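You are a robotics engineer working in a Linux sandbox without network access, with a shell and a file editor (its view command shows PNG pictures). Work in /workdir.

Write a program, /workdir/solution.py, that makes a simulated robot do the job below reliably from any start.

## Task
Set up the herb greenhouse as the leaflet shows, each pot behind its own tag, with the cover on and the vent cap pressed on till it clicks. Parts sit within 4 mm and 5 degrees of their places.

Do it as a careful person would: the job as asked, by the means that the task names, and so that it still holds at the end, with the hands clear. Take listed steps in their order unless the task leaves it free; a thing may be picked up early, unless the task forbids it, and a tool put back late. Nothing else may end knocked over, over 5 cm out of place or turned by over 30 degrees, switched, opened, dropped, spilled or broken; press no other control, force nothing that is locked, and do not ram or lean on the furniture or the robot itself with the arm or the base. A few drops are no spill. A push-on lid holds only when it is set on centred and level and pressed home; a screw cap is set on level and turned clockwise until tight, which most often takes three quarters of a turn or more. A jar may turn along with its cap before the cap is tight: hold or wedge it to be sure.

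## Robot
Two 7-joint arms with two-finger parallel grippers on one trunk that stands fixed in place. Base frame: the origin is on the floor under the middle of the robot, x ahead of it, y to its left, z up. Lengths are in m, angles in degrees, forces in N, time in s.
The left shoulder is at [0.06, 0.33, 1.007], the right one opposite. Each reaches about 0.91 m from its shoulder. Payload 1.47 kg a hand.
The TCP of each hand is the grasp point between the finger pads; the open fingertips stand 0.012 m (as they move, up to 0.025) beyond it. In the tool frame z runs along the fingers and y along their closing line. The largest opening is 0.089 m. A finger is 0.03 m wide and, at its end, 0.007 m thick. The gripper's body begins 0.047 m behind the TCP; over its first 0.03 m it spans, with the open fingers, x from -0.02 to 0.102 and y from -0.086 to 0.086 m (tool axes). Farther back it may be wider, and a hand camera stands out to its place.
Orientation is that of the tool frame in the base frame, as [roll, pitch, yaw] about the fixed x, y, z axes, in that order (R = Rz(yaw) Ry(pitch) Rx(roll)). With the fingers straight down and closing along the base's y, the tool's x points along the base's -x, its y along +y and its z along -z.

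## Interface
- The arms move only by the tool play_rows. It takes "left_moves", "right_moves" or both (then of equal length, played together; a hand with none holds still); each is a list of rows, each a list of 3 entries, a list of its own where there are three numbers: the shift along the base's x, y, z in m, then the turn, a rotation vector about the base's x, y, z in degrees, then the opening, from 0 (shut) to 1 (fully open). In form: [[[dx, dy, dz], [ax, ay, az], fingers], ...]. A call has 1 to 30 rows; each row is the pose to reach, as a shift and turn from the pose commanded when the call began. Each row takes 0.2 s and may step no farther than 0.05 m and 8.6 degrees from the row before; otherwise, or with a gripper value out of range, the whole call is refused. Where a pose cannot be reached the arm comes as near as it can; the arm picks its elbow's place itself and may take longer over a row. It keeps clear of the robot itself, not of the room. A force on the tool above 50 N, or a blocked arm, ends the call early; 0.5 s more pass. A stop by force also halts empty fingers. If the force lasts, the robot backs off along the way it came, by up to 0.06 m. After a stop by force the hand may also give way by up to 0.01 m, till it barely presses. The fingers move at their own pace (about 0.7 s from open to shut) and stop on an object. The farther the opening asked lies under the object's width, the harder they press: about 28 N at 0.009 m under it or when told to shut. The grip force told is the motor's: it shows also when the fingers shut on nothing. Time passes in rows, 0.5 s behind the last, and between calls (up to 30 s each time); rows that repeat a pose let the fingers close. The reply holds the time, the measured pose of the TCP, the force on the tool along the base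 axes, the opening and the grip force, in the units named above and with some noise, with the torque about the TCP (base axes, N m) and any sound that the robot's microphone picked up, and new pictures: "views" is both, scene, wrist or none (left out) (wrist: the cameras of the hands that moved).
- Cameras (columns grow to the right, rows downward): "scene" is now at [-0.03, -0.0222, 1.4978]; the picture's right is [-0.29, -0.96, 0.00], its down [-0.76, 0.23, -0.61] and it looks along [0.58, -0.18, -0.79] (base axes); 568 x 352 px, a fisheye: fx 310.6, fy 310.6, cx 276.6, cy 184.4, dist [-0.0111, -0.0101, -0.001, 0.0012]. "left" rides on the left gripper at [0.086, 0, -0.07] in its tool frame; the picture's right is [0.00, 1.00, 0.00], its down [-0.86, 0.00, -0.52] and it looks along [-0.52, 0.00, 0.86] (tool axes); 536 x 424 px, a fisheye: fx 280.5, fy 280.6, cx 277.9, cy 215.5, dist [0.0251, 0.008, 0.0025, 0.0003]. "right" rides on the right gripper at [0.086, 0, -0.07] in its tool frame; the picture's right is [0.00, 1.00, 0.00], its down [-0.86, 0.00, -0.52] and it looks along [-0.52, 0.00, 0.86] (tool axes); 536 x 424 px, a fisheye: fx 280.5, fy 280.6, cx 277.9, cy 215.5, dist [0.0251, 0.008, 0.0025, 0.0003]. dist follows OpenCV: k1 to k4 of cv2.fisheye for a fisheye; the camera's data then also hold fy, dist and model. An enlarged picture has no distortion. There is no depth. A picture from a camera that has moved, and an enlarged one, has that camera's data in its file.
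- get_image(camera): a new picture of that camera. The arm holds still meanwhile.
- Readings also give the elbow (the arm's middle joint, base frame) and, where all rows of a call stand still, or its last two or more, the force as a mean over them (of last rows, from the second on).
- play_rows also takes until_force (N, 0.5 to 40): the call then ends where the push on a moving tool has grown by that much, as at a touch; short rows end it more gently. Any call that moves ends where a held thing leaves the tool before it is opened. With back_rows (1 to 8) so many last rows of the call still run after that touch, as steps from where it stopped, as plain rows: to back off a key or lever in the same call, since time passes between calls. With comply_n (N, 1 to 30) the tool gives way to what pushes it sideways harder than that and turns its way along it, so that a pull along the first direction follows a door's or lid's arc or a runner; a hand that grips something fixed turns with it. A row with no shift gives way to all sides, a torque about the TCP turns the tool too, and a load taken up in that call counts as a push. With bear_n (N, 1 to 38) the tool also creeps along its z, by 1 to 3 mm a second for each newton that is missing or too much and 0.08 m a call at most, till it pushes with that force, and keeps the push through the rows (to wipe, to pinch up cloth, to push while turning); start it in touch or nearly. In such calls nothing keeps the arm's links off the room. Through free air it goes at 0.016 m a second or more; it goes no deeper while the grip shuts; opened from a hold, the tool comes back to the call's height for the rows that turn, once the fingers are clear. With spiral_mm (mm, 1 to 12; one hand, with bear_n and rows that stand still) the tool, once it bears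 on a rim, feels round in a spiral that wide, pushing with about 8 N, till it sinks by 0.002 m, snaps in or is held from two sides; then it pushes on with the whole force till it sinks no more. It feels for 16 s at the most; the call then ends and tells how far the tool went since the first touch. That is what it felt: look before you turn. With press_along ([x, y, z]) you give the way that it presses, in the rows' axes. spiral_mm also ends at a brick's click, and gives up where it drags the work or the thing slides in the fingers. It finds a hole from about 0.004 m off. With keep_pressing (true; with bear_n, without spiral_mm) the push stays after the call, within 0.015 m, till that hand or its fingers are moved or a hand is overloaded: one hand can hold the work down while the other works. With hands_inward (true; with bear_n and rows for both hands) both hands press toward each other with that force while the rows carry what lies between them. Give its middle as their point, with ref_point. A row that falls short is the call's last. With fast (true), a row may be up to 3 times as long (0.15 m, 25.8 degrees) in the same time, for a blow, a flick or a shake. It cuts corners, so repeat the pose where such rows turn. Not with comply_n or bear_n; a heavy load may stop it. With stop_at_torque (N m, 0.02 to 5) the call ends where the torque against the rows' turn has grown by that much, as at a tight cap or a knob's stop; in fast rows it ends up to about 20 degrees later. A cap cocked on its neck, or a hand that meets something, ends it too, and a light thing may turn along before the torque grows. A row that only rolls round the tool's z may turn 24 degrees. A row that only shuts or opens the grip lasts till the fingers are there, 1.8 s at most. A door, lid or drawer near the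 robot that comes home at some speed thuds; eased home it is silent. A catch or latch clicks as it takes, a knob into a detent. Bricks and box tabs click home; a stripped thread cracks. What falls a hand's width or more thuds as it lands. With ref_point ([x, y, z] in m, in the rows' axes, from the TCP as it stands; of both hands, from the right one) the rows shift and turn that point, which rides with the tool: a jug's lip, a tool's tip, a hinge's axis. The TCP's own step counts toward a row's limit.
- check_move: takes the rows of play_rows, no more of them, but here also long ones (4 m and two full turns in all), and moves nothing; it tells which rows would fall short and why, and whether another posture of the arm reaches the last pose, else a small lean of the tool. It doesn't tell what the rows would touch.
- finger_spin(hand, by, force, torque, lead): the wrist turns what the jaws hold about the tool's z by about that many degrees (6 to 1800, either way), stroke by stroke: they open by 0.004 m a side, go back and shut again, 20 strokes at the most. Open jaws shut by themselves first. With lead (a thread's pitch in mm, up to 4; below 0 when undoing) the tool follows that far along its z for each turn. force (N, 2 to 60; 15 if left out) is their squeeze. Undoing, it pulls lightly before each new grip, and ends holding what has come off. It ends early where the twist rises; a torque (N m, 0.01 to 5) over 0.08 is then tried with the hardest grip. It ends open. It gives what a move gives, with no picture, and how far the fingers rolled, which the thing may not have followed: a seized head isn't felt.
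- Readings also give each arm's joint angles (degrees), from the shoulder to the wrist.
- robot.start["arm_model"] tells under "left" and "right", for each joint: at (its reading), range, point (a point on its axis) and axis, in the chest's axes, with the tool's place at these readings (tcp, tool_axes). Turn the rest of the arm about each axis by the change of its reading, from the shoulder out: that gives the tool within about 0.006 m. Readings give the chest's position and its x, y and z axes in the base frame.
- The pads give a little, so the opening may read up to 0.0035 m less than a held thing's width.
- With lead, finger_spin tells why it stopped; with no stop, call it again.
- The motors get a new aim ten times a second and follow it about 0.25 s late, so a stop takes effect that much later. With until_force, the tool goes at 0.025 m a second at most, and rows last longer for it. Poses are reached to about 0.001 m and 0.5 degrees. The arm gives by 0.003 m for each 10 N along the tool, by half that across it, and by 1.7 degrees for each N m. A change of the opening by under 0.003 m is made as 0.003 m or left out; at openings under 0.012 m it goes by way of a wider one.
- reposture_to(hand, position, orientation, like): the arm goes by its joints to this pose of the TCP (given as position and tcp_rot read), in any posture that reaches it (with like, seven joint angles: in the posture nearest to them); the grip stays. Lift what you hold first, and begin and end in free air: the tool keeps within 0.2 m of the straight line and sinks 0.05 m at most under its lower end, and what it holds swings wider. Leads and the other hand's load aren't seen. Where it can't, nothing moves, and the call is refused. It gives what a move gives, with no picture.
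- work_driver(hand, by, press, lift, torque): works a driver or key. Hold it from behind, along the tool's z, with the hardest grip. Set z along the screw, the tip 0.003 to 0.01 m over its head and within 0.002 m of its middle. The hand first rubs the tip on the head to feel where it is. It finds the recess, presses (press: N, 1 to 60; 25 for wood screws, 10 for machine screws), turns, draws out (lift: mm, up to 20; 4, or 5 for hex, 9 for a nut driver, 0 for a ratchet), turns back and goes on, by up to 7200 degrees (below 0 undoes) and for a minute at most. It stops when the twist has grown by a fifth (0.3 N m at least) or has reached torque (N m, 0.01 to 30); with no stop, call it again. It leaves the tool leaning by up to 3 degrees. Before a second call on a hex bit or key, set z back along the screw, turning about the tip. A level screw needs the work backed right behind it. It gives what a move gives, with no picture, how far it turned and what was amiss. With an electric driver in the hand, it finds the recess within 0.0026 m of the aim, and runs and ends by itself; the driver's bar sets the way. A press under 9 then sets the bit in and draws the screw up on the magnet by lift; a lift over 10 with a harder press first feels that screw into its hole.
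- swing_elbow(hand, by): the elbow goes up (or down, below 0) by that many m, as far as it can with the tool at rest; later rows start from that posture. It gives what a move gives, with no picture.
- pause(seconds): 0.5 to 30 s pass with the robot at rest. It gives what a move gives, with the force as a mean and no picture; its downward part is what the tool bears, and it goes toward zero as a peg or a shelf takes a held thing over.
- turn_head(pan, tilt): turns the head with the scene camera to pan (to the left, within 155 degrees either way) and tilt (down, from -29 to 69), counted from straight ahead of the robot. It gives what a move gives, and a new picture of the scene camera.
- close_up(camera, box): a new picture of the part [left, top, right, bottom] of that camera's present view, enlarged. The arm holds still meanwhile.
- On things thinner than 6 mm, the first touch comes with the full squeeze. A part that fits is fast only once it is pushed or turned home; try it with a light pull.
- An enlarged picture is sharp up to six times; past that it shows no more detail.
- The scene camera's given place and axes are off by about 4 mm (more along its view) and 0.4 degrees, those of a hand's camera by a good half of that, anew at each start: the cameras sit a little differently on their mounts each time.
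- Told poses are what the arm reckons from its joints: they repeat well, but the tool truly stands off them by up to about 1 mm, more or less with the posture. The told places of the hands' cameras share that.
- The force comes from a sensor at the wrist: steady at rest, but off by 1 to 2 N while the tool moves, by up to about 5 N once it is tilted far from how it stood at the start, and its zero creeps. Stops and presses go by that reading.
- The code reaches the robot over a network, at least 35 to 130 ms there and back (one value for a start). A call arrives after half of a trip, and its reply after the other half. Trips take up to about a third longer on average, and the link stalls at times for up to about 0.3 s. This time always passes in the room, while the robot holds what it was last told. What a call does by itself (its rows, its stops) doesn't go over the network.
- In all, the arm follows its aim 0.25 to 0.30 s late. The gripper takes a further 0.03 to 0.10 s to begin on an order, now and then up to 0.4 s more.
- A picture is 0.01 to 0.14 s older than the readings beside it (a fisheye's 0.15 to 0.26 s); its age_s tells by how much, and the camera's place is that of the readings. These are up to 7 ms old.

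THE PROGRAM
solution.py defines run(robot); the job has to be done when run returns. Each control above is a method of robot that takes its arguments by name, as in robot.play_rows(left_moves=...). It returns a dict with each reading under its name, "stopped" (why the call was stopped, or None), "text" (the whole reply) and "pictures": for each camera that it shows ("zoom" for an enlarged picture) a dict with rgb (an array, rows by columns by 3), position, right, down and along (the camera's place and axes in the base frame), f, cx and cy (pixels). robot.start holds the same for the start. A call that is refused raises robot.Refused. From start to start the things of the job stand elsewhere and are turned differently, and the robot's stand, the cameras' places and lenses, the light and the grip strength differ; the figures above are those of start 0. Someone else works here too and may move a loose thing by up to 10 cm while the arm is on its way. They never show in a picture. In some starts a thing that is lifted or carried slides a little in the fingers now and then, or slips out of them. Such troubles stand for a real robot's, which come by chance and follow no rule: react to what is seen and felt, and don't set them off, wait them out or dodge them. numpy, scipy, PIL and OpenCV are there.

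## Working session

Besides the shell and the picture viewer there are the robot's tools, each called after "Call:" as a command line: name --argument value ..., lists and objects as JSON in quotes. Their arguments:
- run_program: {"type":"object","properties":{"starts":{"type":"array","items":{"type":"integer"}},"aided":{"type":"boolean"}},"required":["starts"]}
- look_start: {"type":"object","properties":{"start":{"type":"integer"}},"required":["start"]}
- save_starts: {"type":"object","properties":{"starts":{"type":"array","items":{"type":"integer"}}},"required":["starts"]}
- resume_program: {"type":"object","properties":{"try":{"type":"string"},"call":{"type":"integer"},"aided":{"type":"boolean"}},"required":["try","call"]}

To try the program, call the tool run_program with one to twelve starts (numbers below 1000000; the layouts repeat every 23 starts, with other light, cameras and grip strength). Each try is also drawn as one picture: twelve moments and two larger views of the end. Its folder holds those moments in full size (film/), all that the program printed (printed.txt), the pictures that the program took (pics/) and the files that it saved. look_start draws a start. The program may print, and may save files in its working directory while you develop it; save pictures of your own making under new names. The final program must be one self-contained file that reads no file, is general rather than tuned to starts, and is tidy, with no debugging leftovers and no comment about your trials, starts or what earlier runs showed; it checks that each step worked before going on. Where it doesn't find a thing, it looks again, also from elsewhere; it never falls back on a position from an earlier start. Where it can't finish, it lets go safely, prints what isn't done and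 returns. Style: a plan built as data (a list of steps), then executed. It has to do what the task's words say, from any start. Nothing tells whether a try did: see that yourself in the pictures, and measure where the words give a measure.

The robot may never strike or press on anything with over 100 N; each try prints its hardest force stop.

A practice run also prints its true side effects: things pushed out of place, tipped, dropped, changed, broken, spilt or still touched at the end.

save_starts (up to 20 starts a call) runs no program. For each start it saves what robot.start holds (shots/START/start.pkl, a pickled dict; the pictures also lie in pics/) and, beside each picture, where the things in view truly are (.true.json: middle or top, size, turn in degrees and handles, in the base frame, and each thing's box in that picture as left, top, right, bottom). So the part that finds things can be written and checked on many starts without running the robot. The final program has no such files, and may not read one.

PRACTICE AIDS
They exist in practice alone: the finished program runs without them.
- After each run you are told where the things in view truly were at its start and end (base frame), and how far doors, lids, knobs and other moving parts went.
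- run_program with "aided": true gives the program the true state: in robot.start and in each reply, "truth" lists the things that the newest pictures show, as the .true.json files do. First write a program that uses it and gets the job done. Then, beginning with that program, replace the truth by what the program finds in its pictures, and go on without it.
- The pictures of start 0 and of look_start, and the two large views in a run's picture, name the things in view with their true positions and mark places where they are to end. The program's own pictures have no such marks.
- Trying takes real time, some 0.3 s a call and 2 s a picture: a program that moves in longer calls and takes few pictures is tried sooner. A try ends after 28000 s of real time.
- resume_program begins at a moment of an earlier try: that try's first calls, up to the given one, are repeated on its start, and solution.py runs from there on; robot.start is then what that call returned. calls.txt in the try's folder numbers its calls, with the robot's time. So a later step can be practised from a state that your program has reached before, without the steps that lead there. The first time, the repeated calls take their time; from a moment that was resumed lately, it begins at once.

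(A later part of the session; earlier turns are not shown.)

Call:
run_program --starts '[0]' --aided true

```text
start 0: the program ran to its end; ended at 109 s after 62 calls; force stops 0; side effects: none; picture: runs/006_start0/film.png
truly, at the start (base frame, m): herb trough middle [0.725, 0.005, 0.771], turned -96.0 degrees; pot deck middle [0.669, -0.237, 0.777], turned 2.0 degrees; basil pot middle [0.675, 0.24, 0.789], turned -90.0 degrees; basil tag middle [0.766, 0.34, 0.775], turned -90.0 degrees; chives pot middle [0.765, 0.24, 0.789], turned -40.0 degrees; chives tag middle [0.636, 0.34, 0.775], turned -90.0 degrees; sage pot middle [0.565, 0.239, 0.789], turned -156.0 degrees; sage tag middle [0.701, 0.34, 0.775], turned -90.0 degrees; clear cover middle [0.675, -0.368, 0.798], turned 2.0 degrees; vent cap middle [0.575, 0.34, 0.757], turned -90.0 degrees; right herb greenhouse board middle [0.672, -0.302, 0.751], turned -88.0 degrees
truly, at the end (base frame, m): herb trough middle [0.725, 0.005, 0.771], turned -96.0 degrees; pot deck middle [0.726, 0.006, 0.805], turned -96.0 degrees; basil pot middle [0.747, 0.082, 0.793], turned -133.0 degrees; basil tag middle [0.766, 0.34, 0.775], turned -90.0 degrees; chives pot middle [0.739, 0.004, 0.793], turned -77.0 degrees; chives tag middle [0.636, 0.34, 0.775], turned -90.0 degrees; sage pot middle [0.732, -0.073, 0.793], turned 164.0 degrees; sage tag middle [0.701, 0.34, 0.775], turned -90.0 degrees; clear cover middle [0.675, -0.368, 0.798], turned 2.0 degrees; vent cap middle [0.575, 0.34, 0.757], turned -90.0 degrees; left herb greenhouse board middle [0.69, 0.285, 0.758], turned -90.0 degrees; right herb greenhouse board middle [0.672, -0.302, 0.751], turned -88.0 degrees
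 0.0532 g 28.0 F [-0.25  0.4  -0.08] [-16.  45.  24.  96. -24.  15.  -0.]  []
lift t 74.0 [0.7606 0.242  0.9121] w 0.0525 g 28.1 F [-0.09  0.03 -0.93] [-21.  36.  32.  94. -21.  26.  -2.]  []
held [763.8649 241.2827 848.8666] yaw 35.00 tilt 0.86 [764.5349 241.0378 848.6608] yaw 35.00 tilt 0.00 (0.9824561403508771, 0.76)
carry t 78.6 [0.7372 0.0092 0.8343] w 0.0525 g 28.1 F [-0.12 -0.04 -0.91] [ -7.  60.  44.  74. -25.  35. -31.]  []
lower t 80.3 [0.738  0.0087 0.8213] w 0.0525 g 28.2 F [-0.1  0.   0. ] [ -6.  61.  43.  74. -25.  34. -31.] stopped in row 2 (left hand): the force on the tool changed by as much as was as []
[739.7335   5.3116 757.8456] yaw -5.90 tilt 0.56 [739.4517   5.2603 750.7171] yaw -6.01 tilt 0.38
open t 81.5 [0.738  0.0087 0.8213] w 0.0612 g 0.0 F [ 0.09  0.08 -0.24] [ -6.  61.  43.  74. -25.  34. -31.]  []
up t 84.0 [0.7382 0.0086 0.8915] w 0.0612 g 0.1 F [ 0.04  0.02 -0.43] [ -7.  55.  45.  72. -22.  41. -31.]  []
in [-0.0113 -0.0366  1.4284] yaw 0.00 tilt 0.00 (1.0, 1.0)
above t 87.4 [0.5605 0.24   0.8827] w 0.0745 g 0.0 F [-0.05 -0.12 -0.37] [-62.   6.  71. 143.   4.   5. -17.]  []
pot [565.2507 239.7605 752.1581] yaw -66.00 tilt 0.00 (0.7989690721649485, 1.0)
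down t 89.7 [0.5617 0.2413 0.8162] w 0.0745 g 0.0 F [ 0.3 -0.1  0.2] [-21.  16.  27. 144. -13.  -6.  -4.]  []
shut t 91.1 [0.5617 0.2412 0.8164] w 0.052 g 27.7 F [ 0.11 -0.34  0.42] [-21.  15.  27. 144. -13.  -6.  -4.]  []
lift t 93.5 [0.5614 0.2416 0.9165] w 0.052 g 27.9 F [-0.08 -0.17 -1.03] [-102.    7.  111.  142.   -2.   12.  -12.]  []
held [565.4951 239.8196 850.6384] yaw 35.00 tilt 1.12 [564.8454 240.1988 852.2515] yaw 35.00 tilt 0.10 (0.9103139013452914, 0.7610921501706485)
carry t 99.4 [ 0.7297 -0.0689  0.8347] w 0.052 g 28.0 F [-0.06 -0.09 -1.19] [  3.  65.  44.  63. -30.  38. -24.]  []
lower t 100.9 [ 0.7305 -0.0692  0.8274] w 0.052 g 27.9 F [ 0.  -0.2 -0.2] [  3.  66.  43.  63. -30.  38. -24.] stopped in row 2 (left hand): the force on the tool changed by as much as was as []
[732.2752 -72.8514 763.1721] yaw -5.75 tilt 0.22 [731.2911 -72.3112 750.973 ] yaw -6.01 tilt 0.38
open t 102.2 [ 0.7305 -0.0692  0.8274] w 0.0612 g 0.0 F [ 0.04 -0.18 -0.41] [  3.  66.  43.  63. -30.  38. -24.]  []
up t 104.7 [ 0.7308 -0.0688  0.8977] w 0.0612 g 0.0 F [-0.24  0.11 -0.4 ] [  3.  60.  45.  61. -27.  44. -24.]  []
in [0.6255 0.1111 0.0202] yaw 0.00 tilt 0.00 (1.0, 1.0)
park t 109.3 [0.5496 0.3995 0.9997] w 0.0612 g 0.0 F [-0.2  0.1 -0.1] [-54.  -9.  43. 123.  12.  50. -17.]  []
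```

```bash
cd /workdir; cut -c1-190 runs/006_start0/printed.txt | sed -n 21,48p; tail -2 runs/006_start0/calls.txt
```

```text
hov t 46.1 [0.668  0.0456 0.9147] w 0.0887 g 0.0 F [0.09 0.15 0.18] [  9.  26.  17. 105. -33.  22.  36.]  []
0.9872611464968153 [ 0.0844 -0.0015 -0.0714]
in [725.7855   6.8368 792.7974] yaw -6.01 tilt 0.38 (0.9961089494163424, 1.0)
above t 49.1 [0.6713 0.2416 0.8834] w 0.074 g 0.0 F [ 0.   -0.15 -0.05] [-28.  24.  35. 119. -19.  13.  -1.]  []
pot [674.9429 240.9878 749.1996] yaw 0.00 tilt 0.00 (0.9895287958115183, 1.0)
down t 51.5 [0.6711 0.2416 0.813 ] w 0.074 g 0.0 F [-0.1 -0.6  0. ] [-18.  31.  23. 119. -25.   4.   3.]  []
shut t 53.0 [0.6711 0.2419 0.8133] w 0.0532 g 27.8 F [ 0.19 -0.44  0.11] [-18.  31.  23. 119. -25.   4.   3.]  []
lift t 55.3 [0.6711 0.2422 0.9126] w 0.0532 g 28.4 F [ 0.13  0.03 -0.76] [-31.  20.  39. 118. -15.  17.  -4.]  []
held [675.2087 240.8166 849.2377] yaw 34.95 tilt 0.44 [674.909  241.1935 848.499 ] yaw 34.95 tilt 0.09 (0.9956709956709957, 0.7725752508361204)
carry t 59.4 [0.7457 0.0855 0.8345] w 0.0532 g 27.6 F [-0.16 -0.01 -1.12] [-16.  57.  45.  80. -22.  35. -38.]  []
lower t 61.0 [0.7456 0.0865 0.8214] w 0.0532 g 27.8 F [ 0.  -0.3  0.3] [-16.  58.  45.  80. -22.  34. -39.]  []
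[747.6509  83.151  757.2982] yaw -5.95 tilt 0.26 [747.6124  82.8318 750.4613] yaw -6.01 tilt 0.38
open t 62.3 [0.7458 0.087  0.8203] w 0.0612 g 0.1 F [-0.21  0.02  0.01] [-16.  59.  45.  79. -22.  34. -39.]  []
up t 64.8 [0.7454 0.0865 0.8905] w 0.0612 g 0.0 F [ 0.08  0.05 -0.22] [-18.  53.  49.  78. -22.  42. -37.]  []
in [-0.9611  0.5369  1.1435] yaw 0.00 tilt 0.00 (1.0, 1.0)
above t 67.8 [0.7618 0.2418 0.8838] w 0.074 g 0.1 F [ 0.    0.02 -0.2 ] [-20.  38.  30.  95. -21.  23.  -3.]  []
pot [764.6349 241.0378 748.4608] yaw 50.00 tilt 0.00 (1.0, 1.0)
down t 70.2 [0.7606 0.2417 0.8117] w 0.074 g 0.1 F [-0.1  0.  -0.2] [-16.  45.  24.  96. -24.  15.  -0.]  []
shut t 71.7 [0.7607 0.242  0.8119] w 0.0532 g 28.0 F [-0.25  0.4  -0.08] [-16.  45.  24.  96. -24.  15.  -0.]  []
lift t 74.0 [0.7606 0.242  0.9121] w 0.0525 g 28.1 F [-0.09  0.03 -0.93] [-21.  36.  32.  94. -21.  26.  -2.]  []
held [763.8649 241.2827 848.8666] yaw 35.00 tilt 0.86 [764.5349 241.0378 848.6608] yaw 35.00 tilt 0.00 (0.9824561403508771, 0.76)
carry t 78.6 [0.7372 0.0092 0.8343] w 0.0525 g 28.1 F [-0.12 -0.04 -0.91] [ -7.  60.  44.  74. -25.  35. -31.]  []
lower t 80.3 [0.738  0.0087 0.8213] w 0.0525 g 28.2 F [-0.1  0.   0. ] [ -6.  61.  43.  74. -25.  34. -31.] stopped in row 2 (left hand): the force on the tool changed by as much as was as [
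[739.7335   5.3116 757.8456] yaw -5.90 tilt 0.56 [739.4517   5.2603 750.7171] yaw -6.01 tilt 0.38
open t 81.5 [0.738  0.0087 0.8213] w 0.0612 g 0.0 F [ 0.09  0.08 -0.24] [ -6.  61.  43.  74. -25.  34. -31.]  []
up t 84.0 [0.7382 0.0086 0.8915] w 0.0612 g 0.1 F [ 0.04  0.02 -0.43] [ -7.  55.  45.  72. -22.  41. -31.]  []
in [-0.0113 -0.0366  1.4284] yaw 0.00 tilt 0.00 (1.0, 1.0)
above t 87.4 [0.5605 0.24   0.8827] w 0.0745 g 0.0 F [-0.05 -0.12 -0.37] [-62.   6.  71. 143.   4.   5. -17.]  []
61 104.8 s get_image
62 109.3 s play_rows
```

```bash
cd /workdir; ls; wc -l src/*.py; cat mk.sh dev.py dbg.py
```

```text
ba.py
dbg.py
dev.py
e1.py
e2.py
e3.py
e4.py
fing.py
geo.py
kin.py
lib0.py
mk.sh
mont.py
pics
runs
shots
solution.py
src
start0
sv.py
t.py
t2.py
tmp
   11 src/a_head.py
   70 src/b_geom.py
   97 src/d_view.py
   78 src/e_fit.py
   66 src/f_parts.py
  105 src/g_arm.py
  427 total
#!/bin/bash
cat "$@" > /workdir/solution.py
import glob,pickle,json,sys
for f in sorted(glob.glob('/workdir/src/*.py')): exec(compile(open(f).read(),f,'exec'))
np.set_printoptions(precision=4,suppress=True,linewidth=170)
def toolpose(r,side): return pose_of(r[side+'_position'],Rotation.from_euler('xyz',r[side+'_tcp_rot'],degrees=True).as_matrix())
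def loadpic(f):
    p=json.load(open(f[:-4]+'.json')); p['rgb']=cv2.imread(f)[:,:,::-1].copy(); return p
def draw(view,items,scale=2,crop=None,gamma=1):
    im=(255*(view.rgb[:,:,::-1]/255)**gamma).astype(np.uint8)
    im=cv2.resize(im,None,fx=scale,fy=scale,interpolation=cv2.INTER_CUBIC); allp=[]
    for pose,outlines in items:
        for o in outlines:
            P,N,_=trace(view,pose,o,2.5)
            for p in view.project(place(pose,P)):
                q=(p+0.5)*scale-0.5; allp.append(q); cv2.circle(im,tuple(int(round(c*16)) for c in q),10,(255,0,255),-1,cv2.LINE_AA,4)
    if crop and allp:
        a=np.maximum(np.min(allp,0)-crop,0).astype(int); b=(np.max(allp,0)+crop).astype(int); im=im[a[1]:b[1],a[0]:b[0]]
    return im
def sheet(ims,cols,size=None,out='/workdir/tmp/m.png',labels=None):
    if size: ims=[cv2.resize(i,None,fx=size/max(i.shape[:2]),fy=size/max(i.shape[:2]),interpolation=cv2.INTER_AREA if size<max(i.shape[:2]) else cv2.INTER_CUBIC) for i in ims]
    H=max(i.shape[0] for i in ims);W=max(i.shape[1] for i in ims)
    ims=[cv2.copyMakeBorder(i,0,H-i.shape[0],0,W-i.shape[1],0) for i in ims]
    if labels:
        for i,l in zip(ims,labels): cv2.putText(i,str(l),(3,14),0,0.5,(255,255,0),1)
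    while len(ims)%cols: ims.append(np.zeros_like(ims[0]))
    cv2.imwrite(out,np.vstack([np.hstack(ims[r:r+cols]) for r in range(0,len(ims),cols)]))
def observe(views,pose,outlines,reach=2):
    """edge rays: list of (view idx, outline idx, model points, normals, measured pixels)"""
    out=[]
    for j,v in enumerate(views):
        for i,o in enumerate(outlines):
            P,N,_=trace(v,pose,o,2.5)
            if len(P)==0: continue
            px=v.project(place(pose,P)); off,fall=find_edges(v.field(o.field),px,N,reach); k=fall>0.05
            if k.any(): out.append((j,i,P[k],N[k],(px+N*off[:,None])[k]))
    return out

np.set_printoptions(precision=4, suppress=True, linewidth=170)
import pickle
VIEWS = {}
def keep(name, view, *extra):
    VIEWS[f'{len(VIEWS):03d}_{name}'] = (view.rgb.astype(np.uint8), {k: v for k, v in view.__dict__.items() if k not in ('rgb', 'fields')}, extra)
def dump():
    pickle.dump(VIEWS, open('views.pkl', 'wb'))
def ps(p): return f'{p[:3,3]*1000} yaw {yaw_of(p):.2f} tilt {tilt_of(p):.2f}'
def say(tag, arm, r):
    extra = [l for l in r['text'].split('\n') if not l.startswith(('left_', 'right_', 'chest', 'head', 'time', 'left joints', 'right joints', 'truth'))]
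    print(tag, 't', r['time'], arm.pose[:3, 3], 'w', arm.width, 'g', r[arm.side + '_grasp_force'], 'F', arm.force, arm.joints.round(), (r['stopped'] or '')[:80], [e[:150] for e in extra if not e.startswith('stopped')])
def truth(r):
    return {t['name']: t for t in r.get('truth', [])}
```

```bash
cd /workdir; cat src/*.py
```

```text
"""Sets up the herb greenhouse: deck, pots, tags, cover and vent cap.

Lengths are in m and angles in degrees. A pose is a 4 x 4 matrix in the base frame.
"""
from collections import namedtuple
from itertools import permutations

import cv2
import numpy as np
from scipy.spatial.transform import Rotation


# ---------------------------------------------------------------- geometry

UP = np.array([0.0, 0.0, 1.0])


def pose_of(position=(0, 0, 0), rotation=np.eye(3)):
    pose = np.eye(4)
    pose[:3, :3], pose[:3, 3] = rotation, position
    return pose


def turn(vector):
    return Rotation.from_rotvec(vector, degrees=True).as_matrix()


def turn_vector(rotation):
    return Rotation.from_matrix(rotation).as_rotvec(degrees=True)


def upright(position, yaw=0.0):
    return pose_of(position, turn(yaw * UP))


def place(pose, points):
    return np.asarray(points, float) @ pose[:3, :3].T + pose[:3, 3]


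def shifted(pose, shift):
    return pose_of(pose[:3, 3] + shift, pose[:3, :3])


def nudged(pose, step):
    """The pose shifted by step[:3] and turned about its own origin by step[3:]."""
    return pose_of(pose[:3, 3] + step[:3], turn(step[3:]) @ pose[:3, :3])


def heading(vector):
    return float(np.degrees(np.arctan2(vector[1], vector[0])))


def yaw_of(pose):
    return heading(pose[:3, 0])


def tilt_of(pose):
    return float(np.degrees(np.arccos(np.clip(pose[2, 2], -1, 1))))


def nearest(angle, to, period):
    return to + (angle - to + period / 2) % period - period / 2


def apart(a, b):
    """Level distance between two poses."""
    return float(np.linalg.norm(a[:2, 3] - b[:2, 3]))


def circle(radius, z, x=0.0, y=0.0, count=36):
    a = np.linspace(0, 2 * np.pi, count, endpoint=False)
    return np.stack([x + radius * np.cos(a), y + radius * np.sin(a), np.full(count, z)], 1)


def box(xs, ys, zs):
    return np.array([(x, y, z) for x in xs for y in ys for z in zs], float)


def rectangle(length, width, z, x=0.0, y=0.0):
    return box((x - length / 2, x + length / 2), (y - width / 2, y + width / 2), (z,))


# ---------------------------------------------------------------- pictures

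class View:
    """A picture, its camera's pose, and the convex bodies that hide parts of it."""

    def __init__(self, picture, pose=None, blockers=()):
        self.rgb = np.asarray(picture["rgb"], np.float32)
        axes = np.array([picture["right"], picture["down"], picture["along"]], float).T
        self.pose = pose_of(picture["position"], axes) if pose is None else pose
        self.focal = np.array([picture["f"], picture.get("fy", picture["f"])], float)
        self.middle = np.array([picture["cx"], picture["cy"]], float)
        self.dist = picture["dist"] if picture.get("model") == "fisheye" else None
        self.blockers = list(blockers)
        self.fields = {}

    def flat(self, points):
        """Points on the camera's unit plane."""
        local = (np.asarray(points, float) - self.pose[:3, 3]) @ self.pose[:3, :3]
        return local[..., :2] / np.maximum(local[..., 2:], 1e-4)

    def bend(self, angle):
        return 1 + sum(k * angle ** (2 * i + 2) for i, k in enumerate(self.dist))

    def project(self, points):
        flat = self.flat(points)
        if self.dist is not None:
            radius = np.maximum(np.linalg.norm(flat, axis=-1, keepdims=True), 1e-9)
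            angle = np.arctan(radius)
            flat = flat * angle * self.bend(angle) / radius
        return flat * self.focal + self.middle

    def rays(self, pixels):
        flat = (np.asarray(pixels, float) - self.middle) / self.focal
        if self.dist is not None:
            radius = np.maximum(np.linalg.norm(flat, axis=-1, keepdims=True), 1e-9)
            angle = radius
            for _ in range(6):
                angle = radius / self.bend(angle)
            flat = flat * np.tan(angle) / radius
        return np.concatenate([flat, np.ones_like(flat[..., :1])], -1) @ self.pose[:3, :3].T

    def on_level(self, pixels, z):
        rays = self.rays(pixels)
        return self.pose[:3, 3] + rays * (z - self.pose[2, 3]) / rays[..., 2:]

    def pixel_size(self, point):
        return float(np.linalg.norm(point - self.pose[:3, 3]) / self.focal[0])

    def hull(self, points):
        """Indices of the points that make a convex body's outline, clockwise in the picture."""
        return cv2.convexHull((1000 * self.flat(points)).astype(np.float32), returnPoints=False)[:, 0]

    def covered(self, points, body, margin=0.0):
        """Which points lie within the outline of a convex body, widened by margin pixels."""
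        corners = self.flat(body[self.hull(body)])
        sides = np.roll(corners, -1, 0) - corners
        outward = sides[:, ::-1] * (1, -1) / np.maximum(np.linalg.norm(sides, axis=1, keepdims=True), 1e-12)
        beyond = self.flat(points) @ outward.T - (corners * outward).sum(1)
        return beyond.max(-1) * self.focal[0] < margin

    def shows(self, points, margin=3.0):
        pixels = self.project(points)
        seen = ((pixels > margin) & (pixels < np.array(self.rgb.shape[1::-1]) - 1 - margin)).all(-1)
        for body in self.blockers:
            seen &= ~self.covered(points, body, margin)
        return seen

    def field(self, name):
        if name not in self.fields:
            self.fields[name] = FIELDS[name](cv2.GaussianBlur(self.rgb, (0, 0), 0.8)).astype(np.float32)
        return self.fields[name]


def sample(image, pixels):
    pixels = np.asarray(pixels, np.float32)
    grid = pixels.reshape(-1, pixels.shape[-2], 2)
    values = cv2.remap(image, grid[..., 0], grid[..., 1], cv2.INTER_LINEAR, borderMode=cv2.BORDER_REPLICATE)
    return values.reshape(pixels.shape[:-1] + image.shape[2:])


def share(rgb, weights):
    """A mix of the colour channels, relative to the brightness."""
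    return rgb @ np.array(weights, np.float32) / (rgb.mean(-1) + 25)


FIELDS = {
    "bright": lambda rgb: rgb.max(-1) / 150,
    "dark": lambda rgb: -rgb.max(-1) / 150,
    "white": lambda rgb: rgb.min(-1) / 120,
    "not white": lambda rgb: -rgb.min(-1) / 120,
    "green": lambda rgb: share(rgb, (-1, 1, 0)),
    "red": lambda rgb: share(rgb, (1.5, -2.7, 1.2)),
    "yellow": lambda rgb: share(rgb, (-1.5, 3, -1.5)),
    "blue": lambda rgb: share(rgb, (-0.7, 0, 0.7)),
}


# ---------------------------------------------------------------- fitting outlines to pictures

# A convex body, or with chain an open clockwise line, inside which the named field is higher.
Outline = namedtuple("Outline", "field points chain behind", defaults=(False, ()))
Fit = namedtuple("Fit", "pose support seen")


def trace(view, pose, outline, margin):
    """Points along the visible part of an outline, in the thing's frame, and their outward normals."""
    corners = outline.points
    if not outline.chain:
        order = view.hull(place(pose, corners))
        corners = corners[np.append(order, order[0])]
    run = np.append(0, np.cumsum(np.linalg.norm(np.diff(view.project(place(pose, corners)), axis=0), axis=1)))
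    count = int(np.clip(run[-1] / 2.5, 4, 160))
    at = (np.arange(count) + 0.5) * run[-1] / count
    points, ahead = (np.stack([np.interp(s, run, c) for c in corners.T], 1) for s in (at, at + 0.05))
    world = place(pose, points)
    along = view.project(place(pose, ahead)) - view.project(world)
    normals = along[:, ::-1] * (1, -1) / np.maximum(np.linalg.norm(along, axis=1, keepdims=True), 1e-9)
    seen = view.shows(world, margin)
    for body in outline.behind:
        seen &= ~view.covered(world, place(pose, body), margin)
    return points[seen], normals[seen], count


def find_edges(field, pixels, normals, reach):
    """Where the field falls most steeply along each normal: offsets in pixels, and the falls."""
    steps = np.arange(-np.ceil(reach) - 1.5, np.ceil(reach) + 1.6, 0.5)
    profiles = sample(field, pixels[:, None] + normals[:, None] * steps[:, None])
    falls, steps = profiles[:, :-4] - profiles[:, 4:], steps[2:-2]
    peaks = (falls[:, 1:-1] >= falls[:, :-2]) & (falls[:, 1:-1] >= falls[:, 2:])
    liking = falls[:, 1:-1] * peaks * (1 - 0.5 * (steps[1:-1] / steps[-1]) ** 2)
    best, rows = liking.argmax(1) + 1, np.arange(len(pixels))
    before, fall, after = (falls[rows, best + k] for k in (-1, 0, 1))
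    fine = np.clip(0.5 * (before - after) / np.minimum(before - 2 * fall + after, -1e-9), -1, 1)
    return steps[best] + 0.5 * fine, np.where(liking.max(1) > 0, fall, 0.0)


def fit(views, pose, outlines, spread, reaches):
    """Moves a thing's pose till its outlines lie on the pictures' edges.

    spread tells how far each of the six coordinates may be off; reaches are the search distances of
    the passes. support is the share of the visible outline that found an edge, seen the visible share.
    """
    free = np.flatnonzero(spread)
    units = np.diag(np.asarray(spread, float))[free]
    state = np.zeros(len(free))
    for reach in reaches:
        now = nudged(pose, state @ units)
        probes = [nudged(pose, state @ units + 0.01 * unit) for unit in units]
        parts, total = [], 0
        for view in views:
            window = max(1.5, reach / view.pixel_size(now[:3, 3]))
            for outline in outlines:
                points, normals, count = trace(view, now, outline, 2.5)
                total += count
                if len(points):
                    pixels = view.project(place(now, points))
                    offsets, falls = find_edges(view.field(outline.field), pixels, normals, window)
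                    slopes = [((view.project(place(p, points)) - pixels) * normals).sum(1) / 0.01 for p in probes]
                    parts.append(np.column_stack([offsets, falls, np.full(len(points), window)] + slopes))
        if not parts:
            return Fit(pose, 0.0, 0.0)
        table = np.vstack(parts)
        offsets, falls, windows, slopes = table[:, 0], table[:, 1], table[:, 2], table[:, 3:]
        trust = np.clip((falls - 0.015) / 0.06, 0, 1)
        step = np.zeros(len(free))
        for tightness in (1, 1, 2, 2, 4, 4):
            misses = offsets - slopes @ step
            weights = trust / (1 + (misses / np.maximum(windows / tightness, 0.6)) ** 2) ** 2
            normal = slopes.T @ (slopes * weights[:, None]) + np.eye(len(free))
            step = np.linalg.solve(normal, slopes.T @ (weights * offsets) - state)
        state = state + step
    found = (trust > 0.3) & (np.abs(offsets - slopes @ step) < np.maximum(1.0, windows / 2))
    return Fit(nudged(pose, state @ units), float(found.mean()), len(found) / total)


# ---------------------------------------------------------------- the parts
# Each part's frame has z up and its origin in the middle of its underside (the deck's: of its top face).
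# x runs from front to back when the part is in place; the long sides and the tags' faces run along y.

BOARD = 0.010
TROUGH_SIZE = (0.120, 0.280, 0.062)
DECK_SIZE = (0.106, 0.266)
DECK_SEAT = 0.054
HOLE_X, HOLE_RADIUS, PITCH = 0.014, 0.0243, 0.078
SLOT_X, SOCKET_TOP = -0.0362, 0.0125
POT_RADIUS, POT_HEIGHT, POT_COLLAR = 0.027, 0.054, 0.042
TAG_WIDTH, TAG_HEIGHT, TAG_NECK, STEM_WIDTH, TAG_THICKNESS = 0.036, 0.050, 0.028, 0.012, 0.003
COVER_SIZE = (0.105, 0.265, 0.077)
NECK_RADIUS, NECK_TOP = 0.014, 0.097
CAP_RADIUS, CAP_HEIGHT = 0.0185, 0.014
BAYS = (PITCH, 0.0, -PITCH)


def rounded(depth, width, radius, heights):
    return np.vstack([circle(radius, z, x, y, 12) for z in heights
                      for x, y, _ in rectangle(depth - 2 * radius, width - 2 * radius, 0)])


def cylinder(radius, low, high):
    return np.vstack([circle(radius, low), circle(radius, high)])


def trough_outlines():
    return [Outline("green", rounded(*TROUGH_SIZE[:2], 0.006, (0.002, TROUGH_SIZE[2] - 0.001)))]


def slot_outlines():
    return [Outline("dark", rectangle(0.004, 0.013, SOCKET_TOP, SLOT_X, y)) for y in BAYS]


def deck_outlines():
    raised = [box((-0.018, 0.018), (y - 0.003, y + 0.003), (0, 0.027)) for y in (-0.118, 0.118)]
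    raised += [box((SLOT_X - 0.006, SLOT_X + 0.006), (y - 0.0125, y + 0.0125), (0, SOCKET_TOP)) for y in BAYS]
    holes = [Outline("not white", circle(HOLE_RADIUS, 0, HOLE_X, y), behind=raised) for y in BAYS]
    return holes + slot_outlines() + [Outline("white", rectangle(*DECK_SIZE, 0), behind=raised)]


def pot_outlines(colour):
    return [Outline("dark", circle(POT_RADIUS - 0.0025, POT_HEIGHT)),
            Outline(colour, np.vstack([cylinder(POT_RADIUS, POT_COLLAR, POT_HEIGHT), circle(0.017, 0.0)]))]


def tag_head():
    edge = TAG_THICKNESS / 2
    return np.vstack([box((-edge, edge), (-y, y), (z,)) for y, z in (
        (TAG_WIDTH / 2 - 0.002, TAG_NECK), (TAG_WIDTH / 2, TAG_NECK + 0.002),
        (TAG_WIDTH / 2, TAG_HEIGHT - 0.002), (TAG_WIDTH / 2 - 0.002, TAG_HEIGHT))])


def tag_outlines(colour):
    return [Outline(colour, tag_head())]


def neck_outlines():
    return [Outline("dark", circle(0.011, NECK_TOP))]


def cap_outlines():
    return [Outline("green", cylinder(CAP_RADIUS, 0.0, CAP_HEIGHT - 0.0007))]


# ---------------------------------------------------------------- the arms

FULL_OPENING = 0.0888
FINGER_HALF_WIDTH = 0.015
CAMERA_MOUNT = pose_of((0.0857, 0.0, -0.0703), turn((0, -31.15, 0)) @ turn((0, 0, 90)))
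# The straight edges of an open finger as the hand's camera sees them, in the tool frame.
FINGER_EDGES = np.array([
    [[12.0, -69.8, -45.4], [12.0, -62.1, -37.7]], [[15.0, -53.0, -29.0], [15.0, -52.9, -11.9]],
    [[15.0, -51.9, -2.4], [15.0, -51.9, 10.3]], [[15.0, -51.0, 10.25], [15.0, -47.2, 10.25]],
    [[9.4, -44.3, 10.2], [-10.5, -44.3, 10.15]], [[-14.2, -44.3, 7.5], [-14.2, -44.3, -22.6]]]) / 1000
ELBOW_UP = (0, 20, 0, 90, 0, 50, 0)


def lean(azimuth, tilt):
    """Tool axes with the fingers down, leaning by tilt toward azimuth, and the camera on that side."""
    return turn(azimuth * UP) @ turn((0, -tilt, 0)) @ np.diag([1.0, -1.0, -1.0])


def finger_length(width):
    """How far the fingertips stand beyond the TCP at an opening."""
    return float(np.sqrt(0.055 ** 2 - (width / 2 - 0.009) ** 2) - 0.030)


class Arm:
    def __init__(self, robot, side):
        self.robot, self.side = robot, side
        self.sign = 1 if side == "left" else -1
        self.mount = CAMERA_MOUNT
        self.read(robot.start)
        self.opening = self.width

    def read(self, reply):
        angles = reply[self.side + "_tcp_rot"]
        self.pose = pose_of(reply[self.side + "_position"], Rotation.from_euler("xyz", angles, degrees=True).as_matrix())
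        self.width = reply[self.side + "_width"]
        self.force = np.array(reply.get(self.side + "_mean force", reply[self.side + "_wrist_force"]))
        self.joints = np.array(reply[self.side + "_joint angles"])
        return reply

    def play(self, poses, **options):
        fingers = float(np.clip(self.opening / FULL_OPENING, 0, 1))
        rows = [[(p[:3, 3] - self.pose[:3, 3]).tolist(), turn_vector(p[:3, :3] @ self.pose[:3, :3].T).tolist(), fingers]
                for p in poses]
        return self.read(self.robot.play_rows(**{self.side + "_moves": rows}, **options))

    def move(self, *goals, step=0.045, settle=1, **options):
        """Goes through the goals on straight lines, easing into and out of each."""
        poses, start = [], self.pose
        for goal in goals:
            change = np.append(goal[:3, 3] - start[:3, 3], turn_vector(goal[:3, :3] @ start[:3, :3].T))
            count = int(1.5 * max(np.linalg.norm(change[:3]) / step, np.linalg.norm(change[3:]) / 8)) + 1
            poses += [nudged(start, change * t * t * (3 - 2 * t)) for t in np.arange(1, count + 1) / count]
            start = goal
        poses += [start] * settle
        while poses:
            reply = self.play(poses[:30], **options)
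            poses = [] if reply["stopped"] else poses[30:]
        return reply

    def grip(self, opening):
        self.opening = opening
        return self.play([self.pose] * 2)

    def reposture(self, goal):
        angles = Rotation.from_matrix(goal[:3, :3]).as_euler("xyz", degrees=True)
        return self.read(self.robot.reposture_to(hand=self.side, position=goal[:3, 3].tolist(),
                                                 orientation=angles.tolist(), like=list(ELBOW_UP)))

    def view_of(self, picture):
        half, tip = self.width / 2, finger_length(self.width) - 0.0015
        bodies = [box((-0.03, 0.035), (-0.05, 0.05), (-0.08, -0.047))]
        for s in (1, -1):
            bodies.append(box((-FINGER_HALF_WIDTH, FINGER_HALF_WIDTH), (s * half, s * (half + 0.009)), (-0.05, tip)))
            bodies.append(box((-0.018, 0.018), (s * (half + 0.006), s * (half + 0.03)), (-0.06, tip - 0.034)))
        return View(picture, self.pose @ self.mount, [place(self.pose, body) for body in bodies])

    def look(self):
        self.wide = self.view_of(self.robot.get_image(camera=self.side)["pictures"][self.side])
        self.wide.pose = self.pose @ self.mount
        return self.wide

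    def zoom(self, points):
        self.wide.pose = self.pose @ self.mount
        return self.view_of(close_up(self.robot, self.side, self.wide, points))

    def calibrate(self):
        """Finds how the camera sits on the hand from where it sees the open fingers."""
        view = self.look()
        view.blockers = []
        edges = [e for edge in FINGER_EDGES for e in (edge, edge[::-1] * (1, -1, 1))]
        found = fit([view], self.pose, [Outline("dark", e, True) for e in edges],
                    [0.004] * 3 + [0.2] * 3, (0.005, 0.002, 0.001, 0.0005))
        self.mount = np.linalg.inv(found.pose) @ view.pose
        return found.support


def close_up(robot, camera, wide, points):
    """An enlarged picture of the part of a wide view that holds the points."""
    pixels = wide.project(points)
    size = np.array(wide.rgb.shape[1::-1])
    half = int(np.clip(np.ptp(pixels, axis=0).max() / 2, 46, size[1] / 2 - 1))
    middle = np.clip((pixels.min(0) + pixels.max(0)) / 2, half, size - half).astype(int)
    return robot.close_up(camera=camera, box=(np.append(middle - half, middle + half)).tolist())["pictures"]["zoom"]
```

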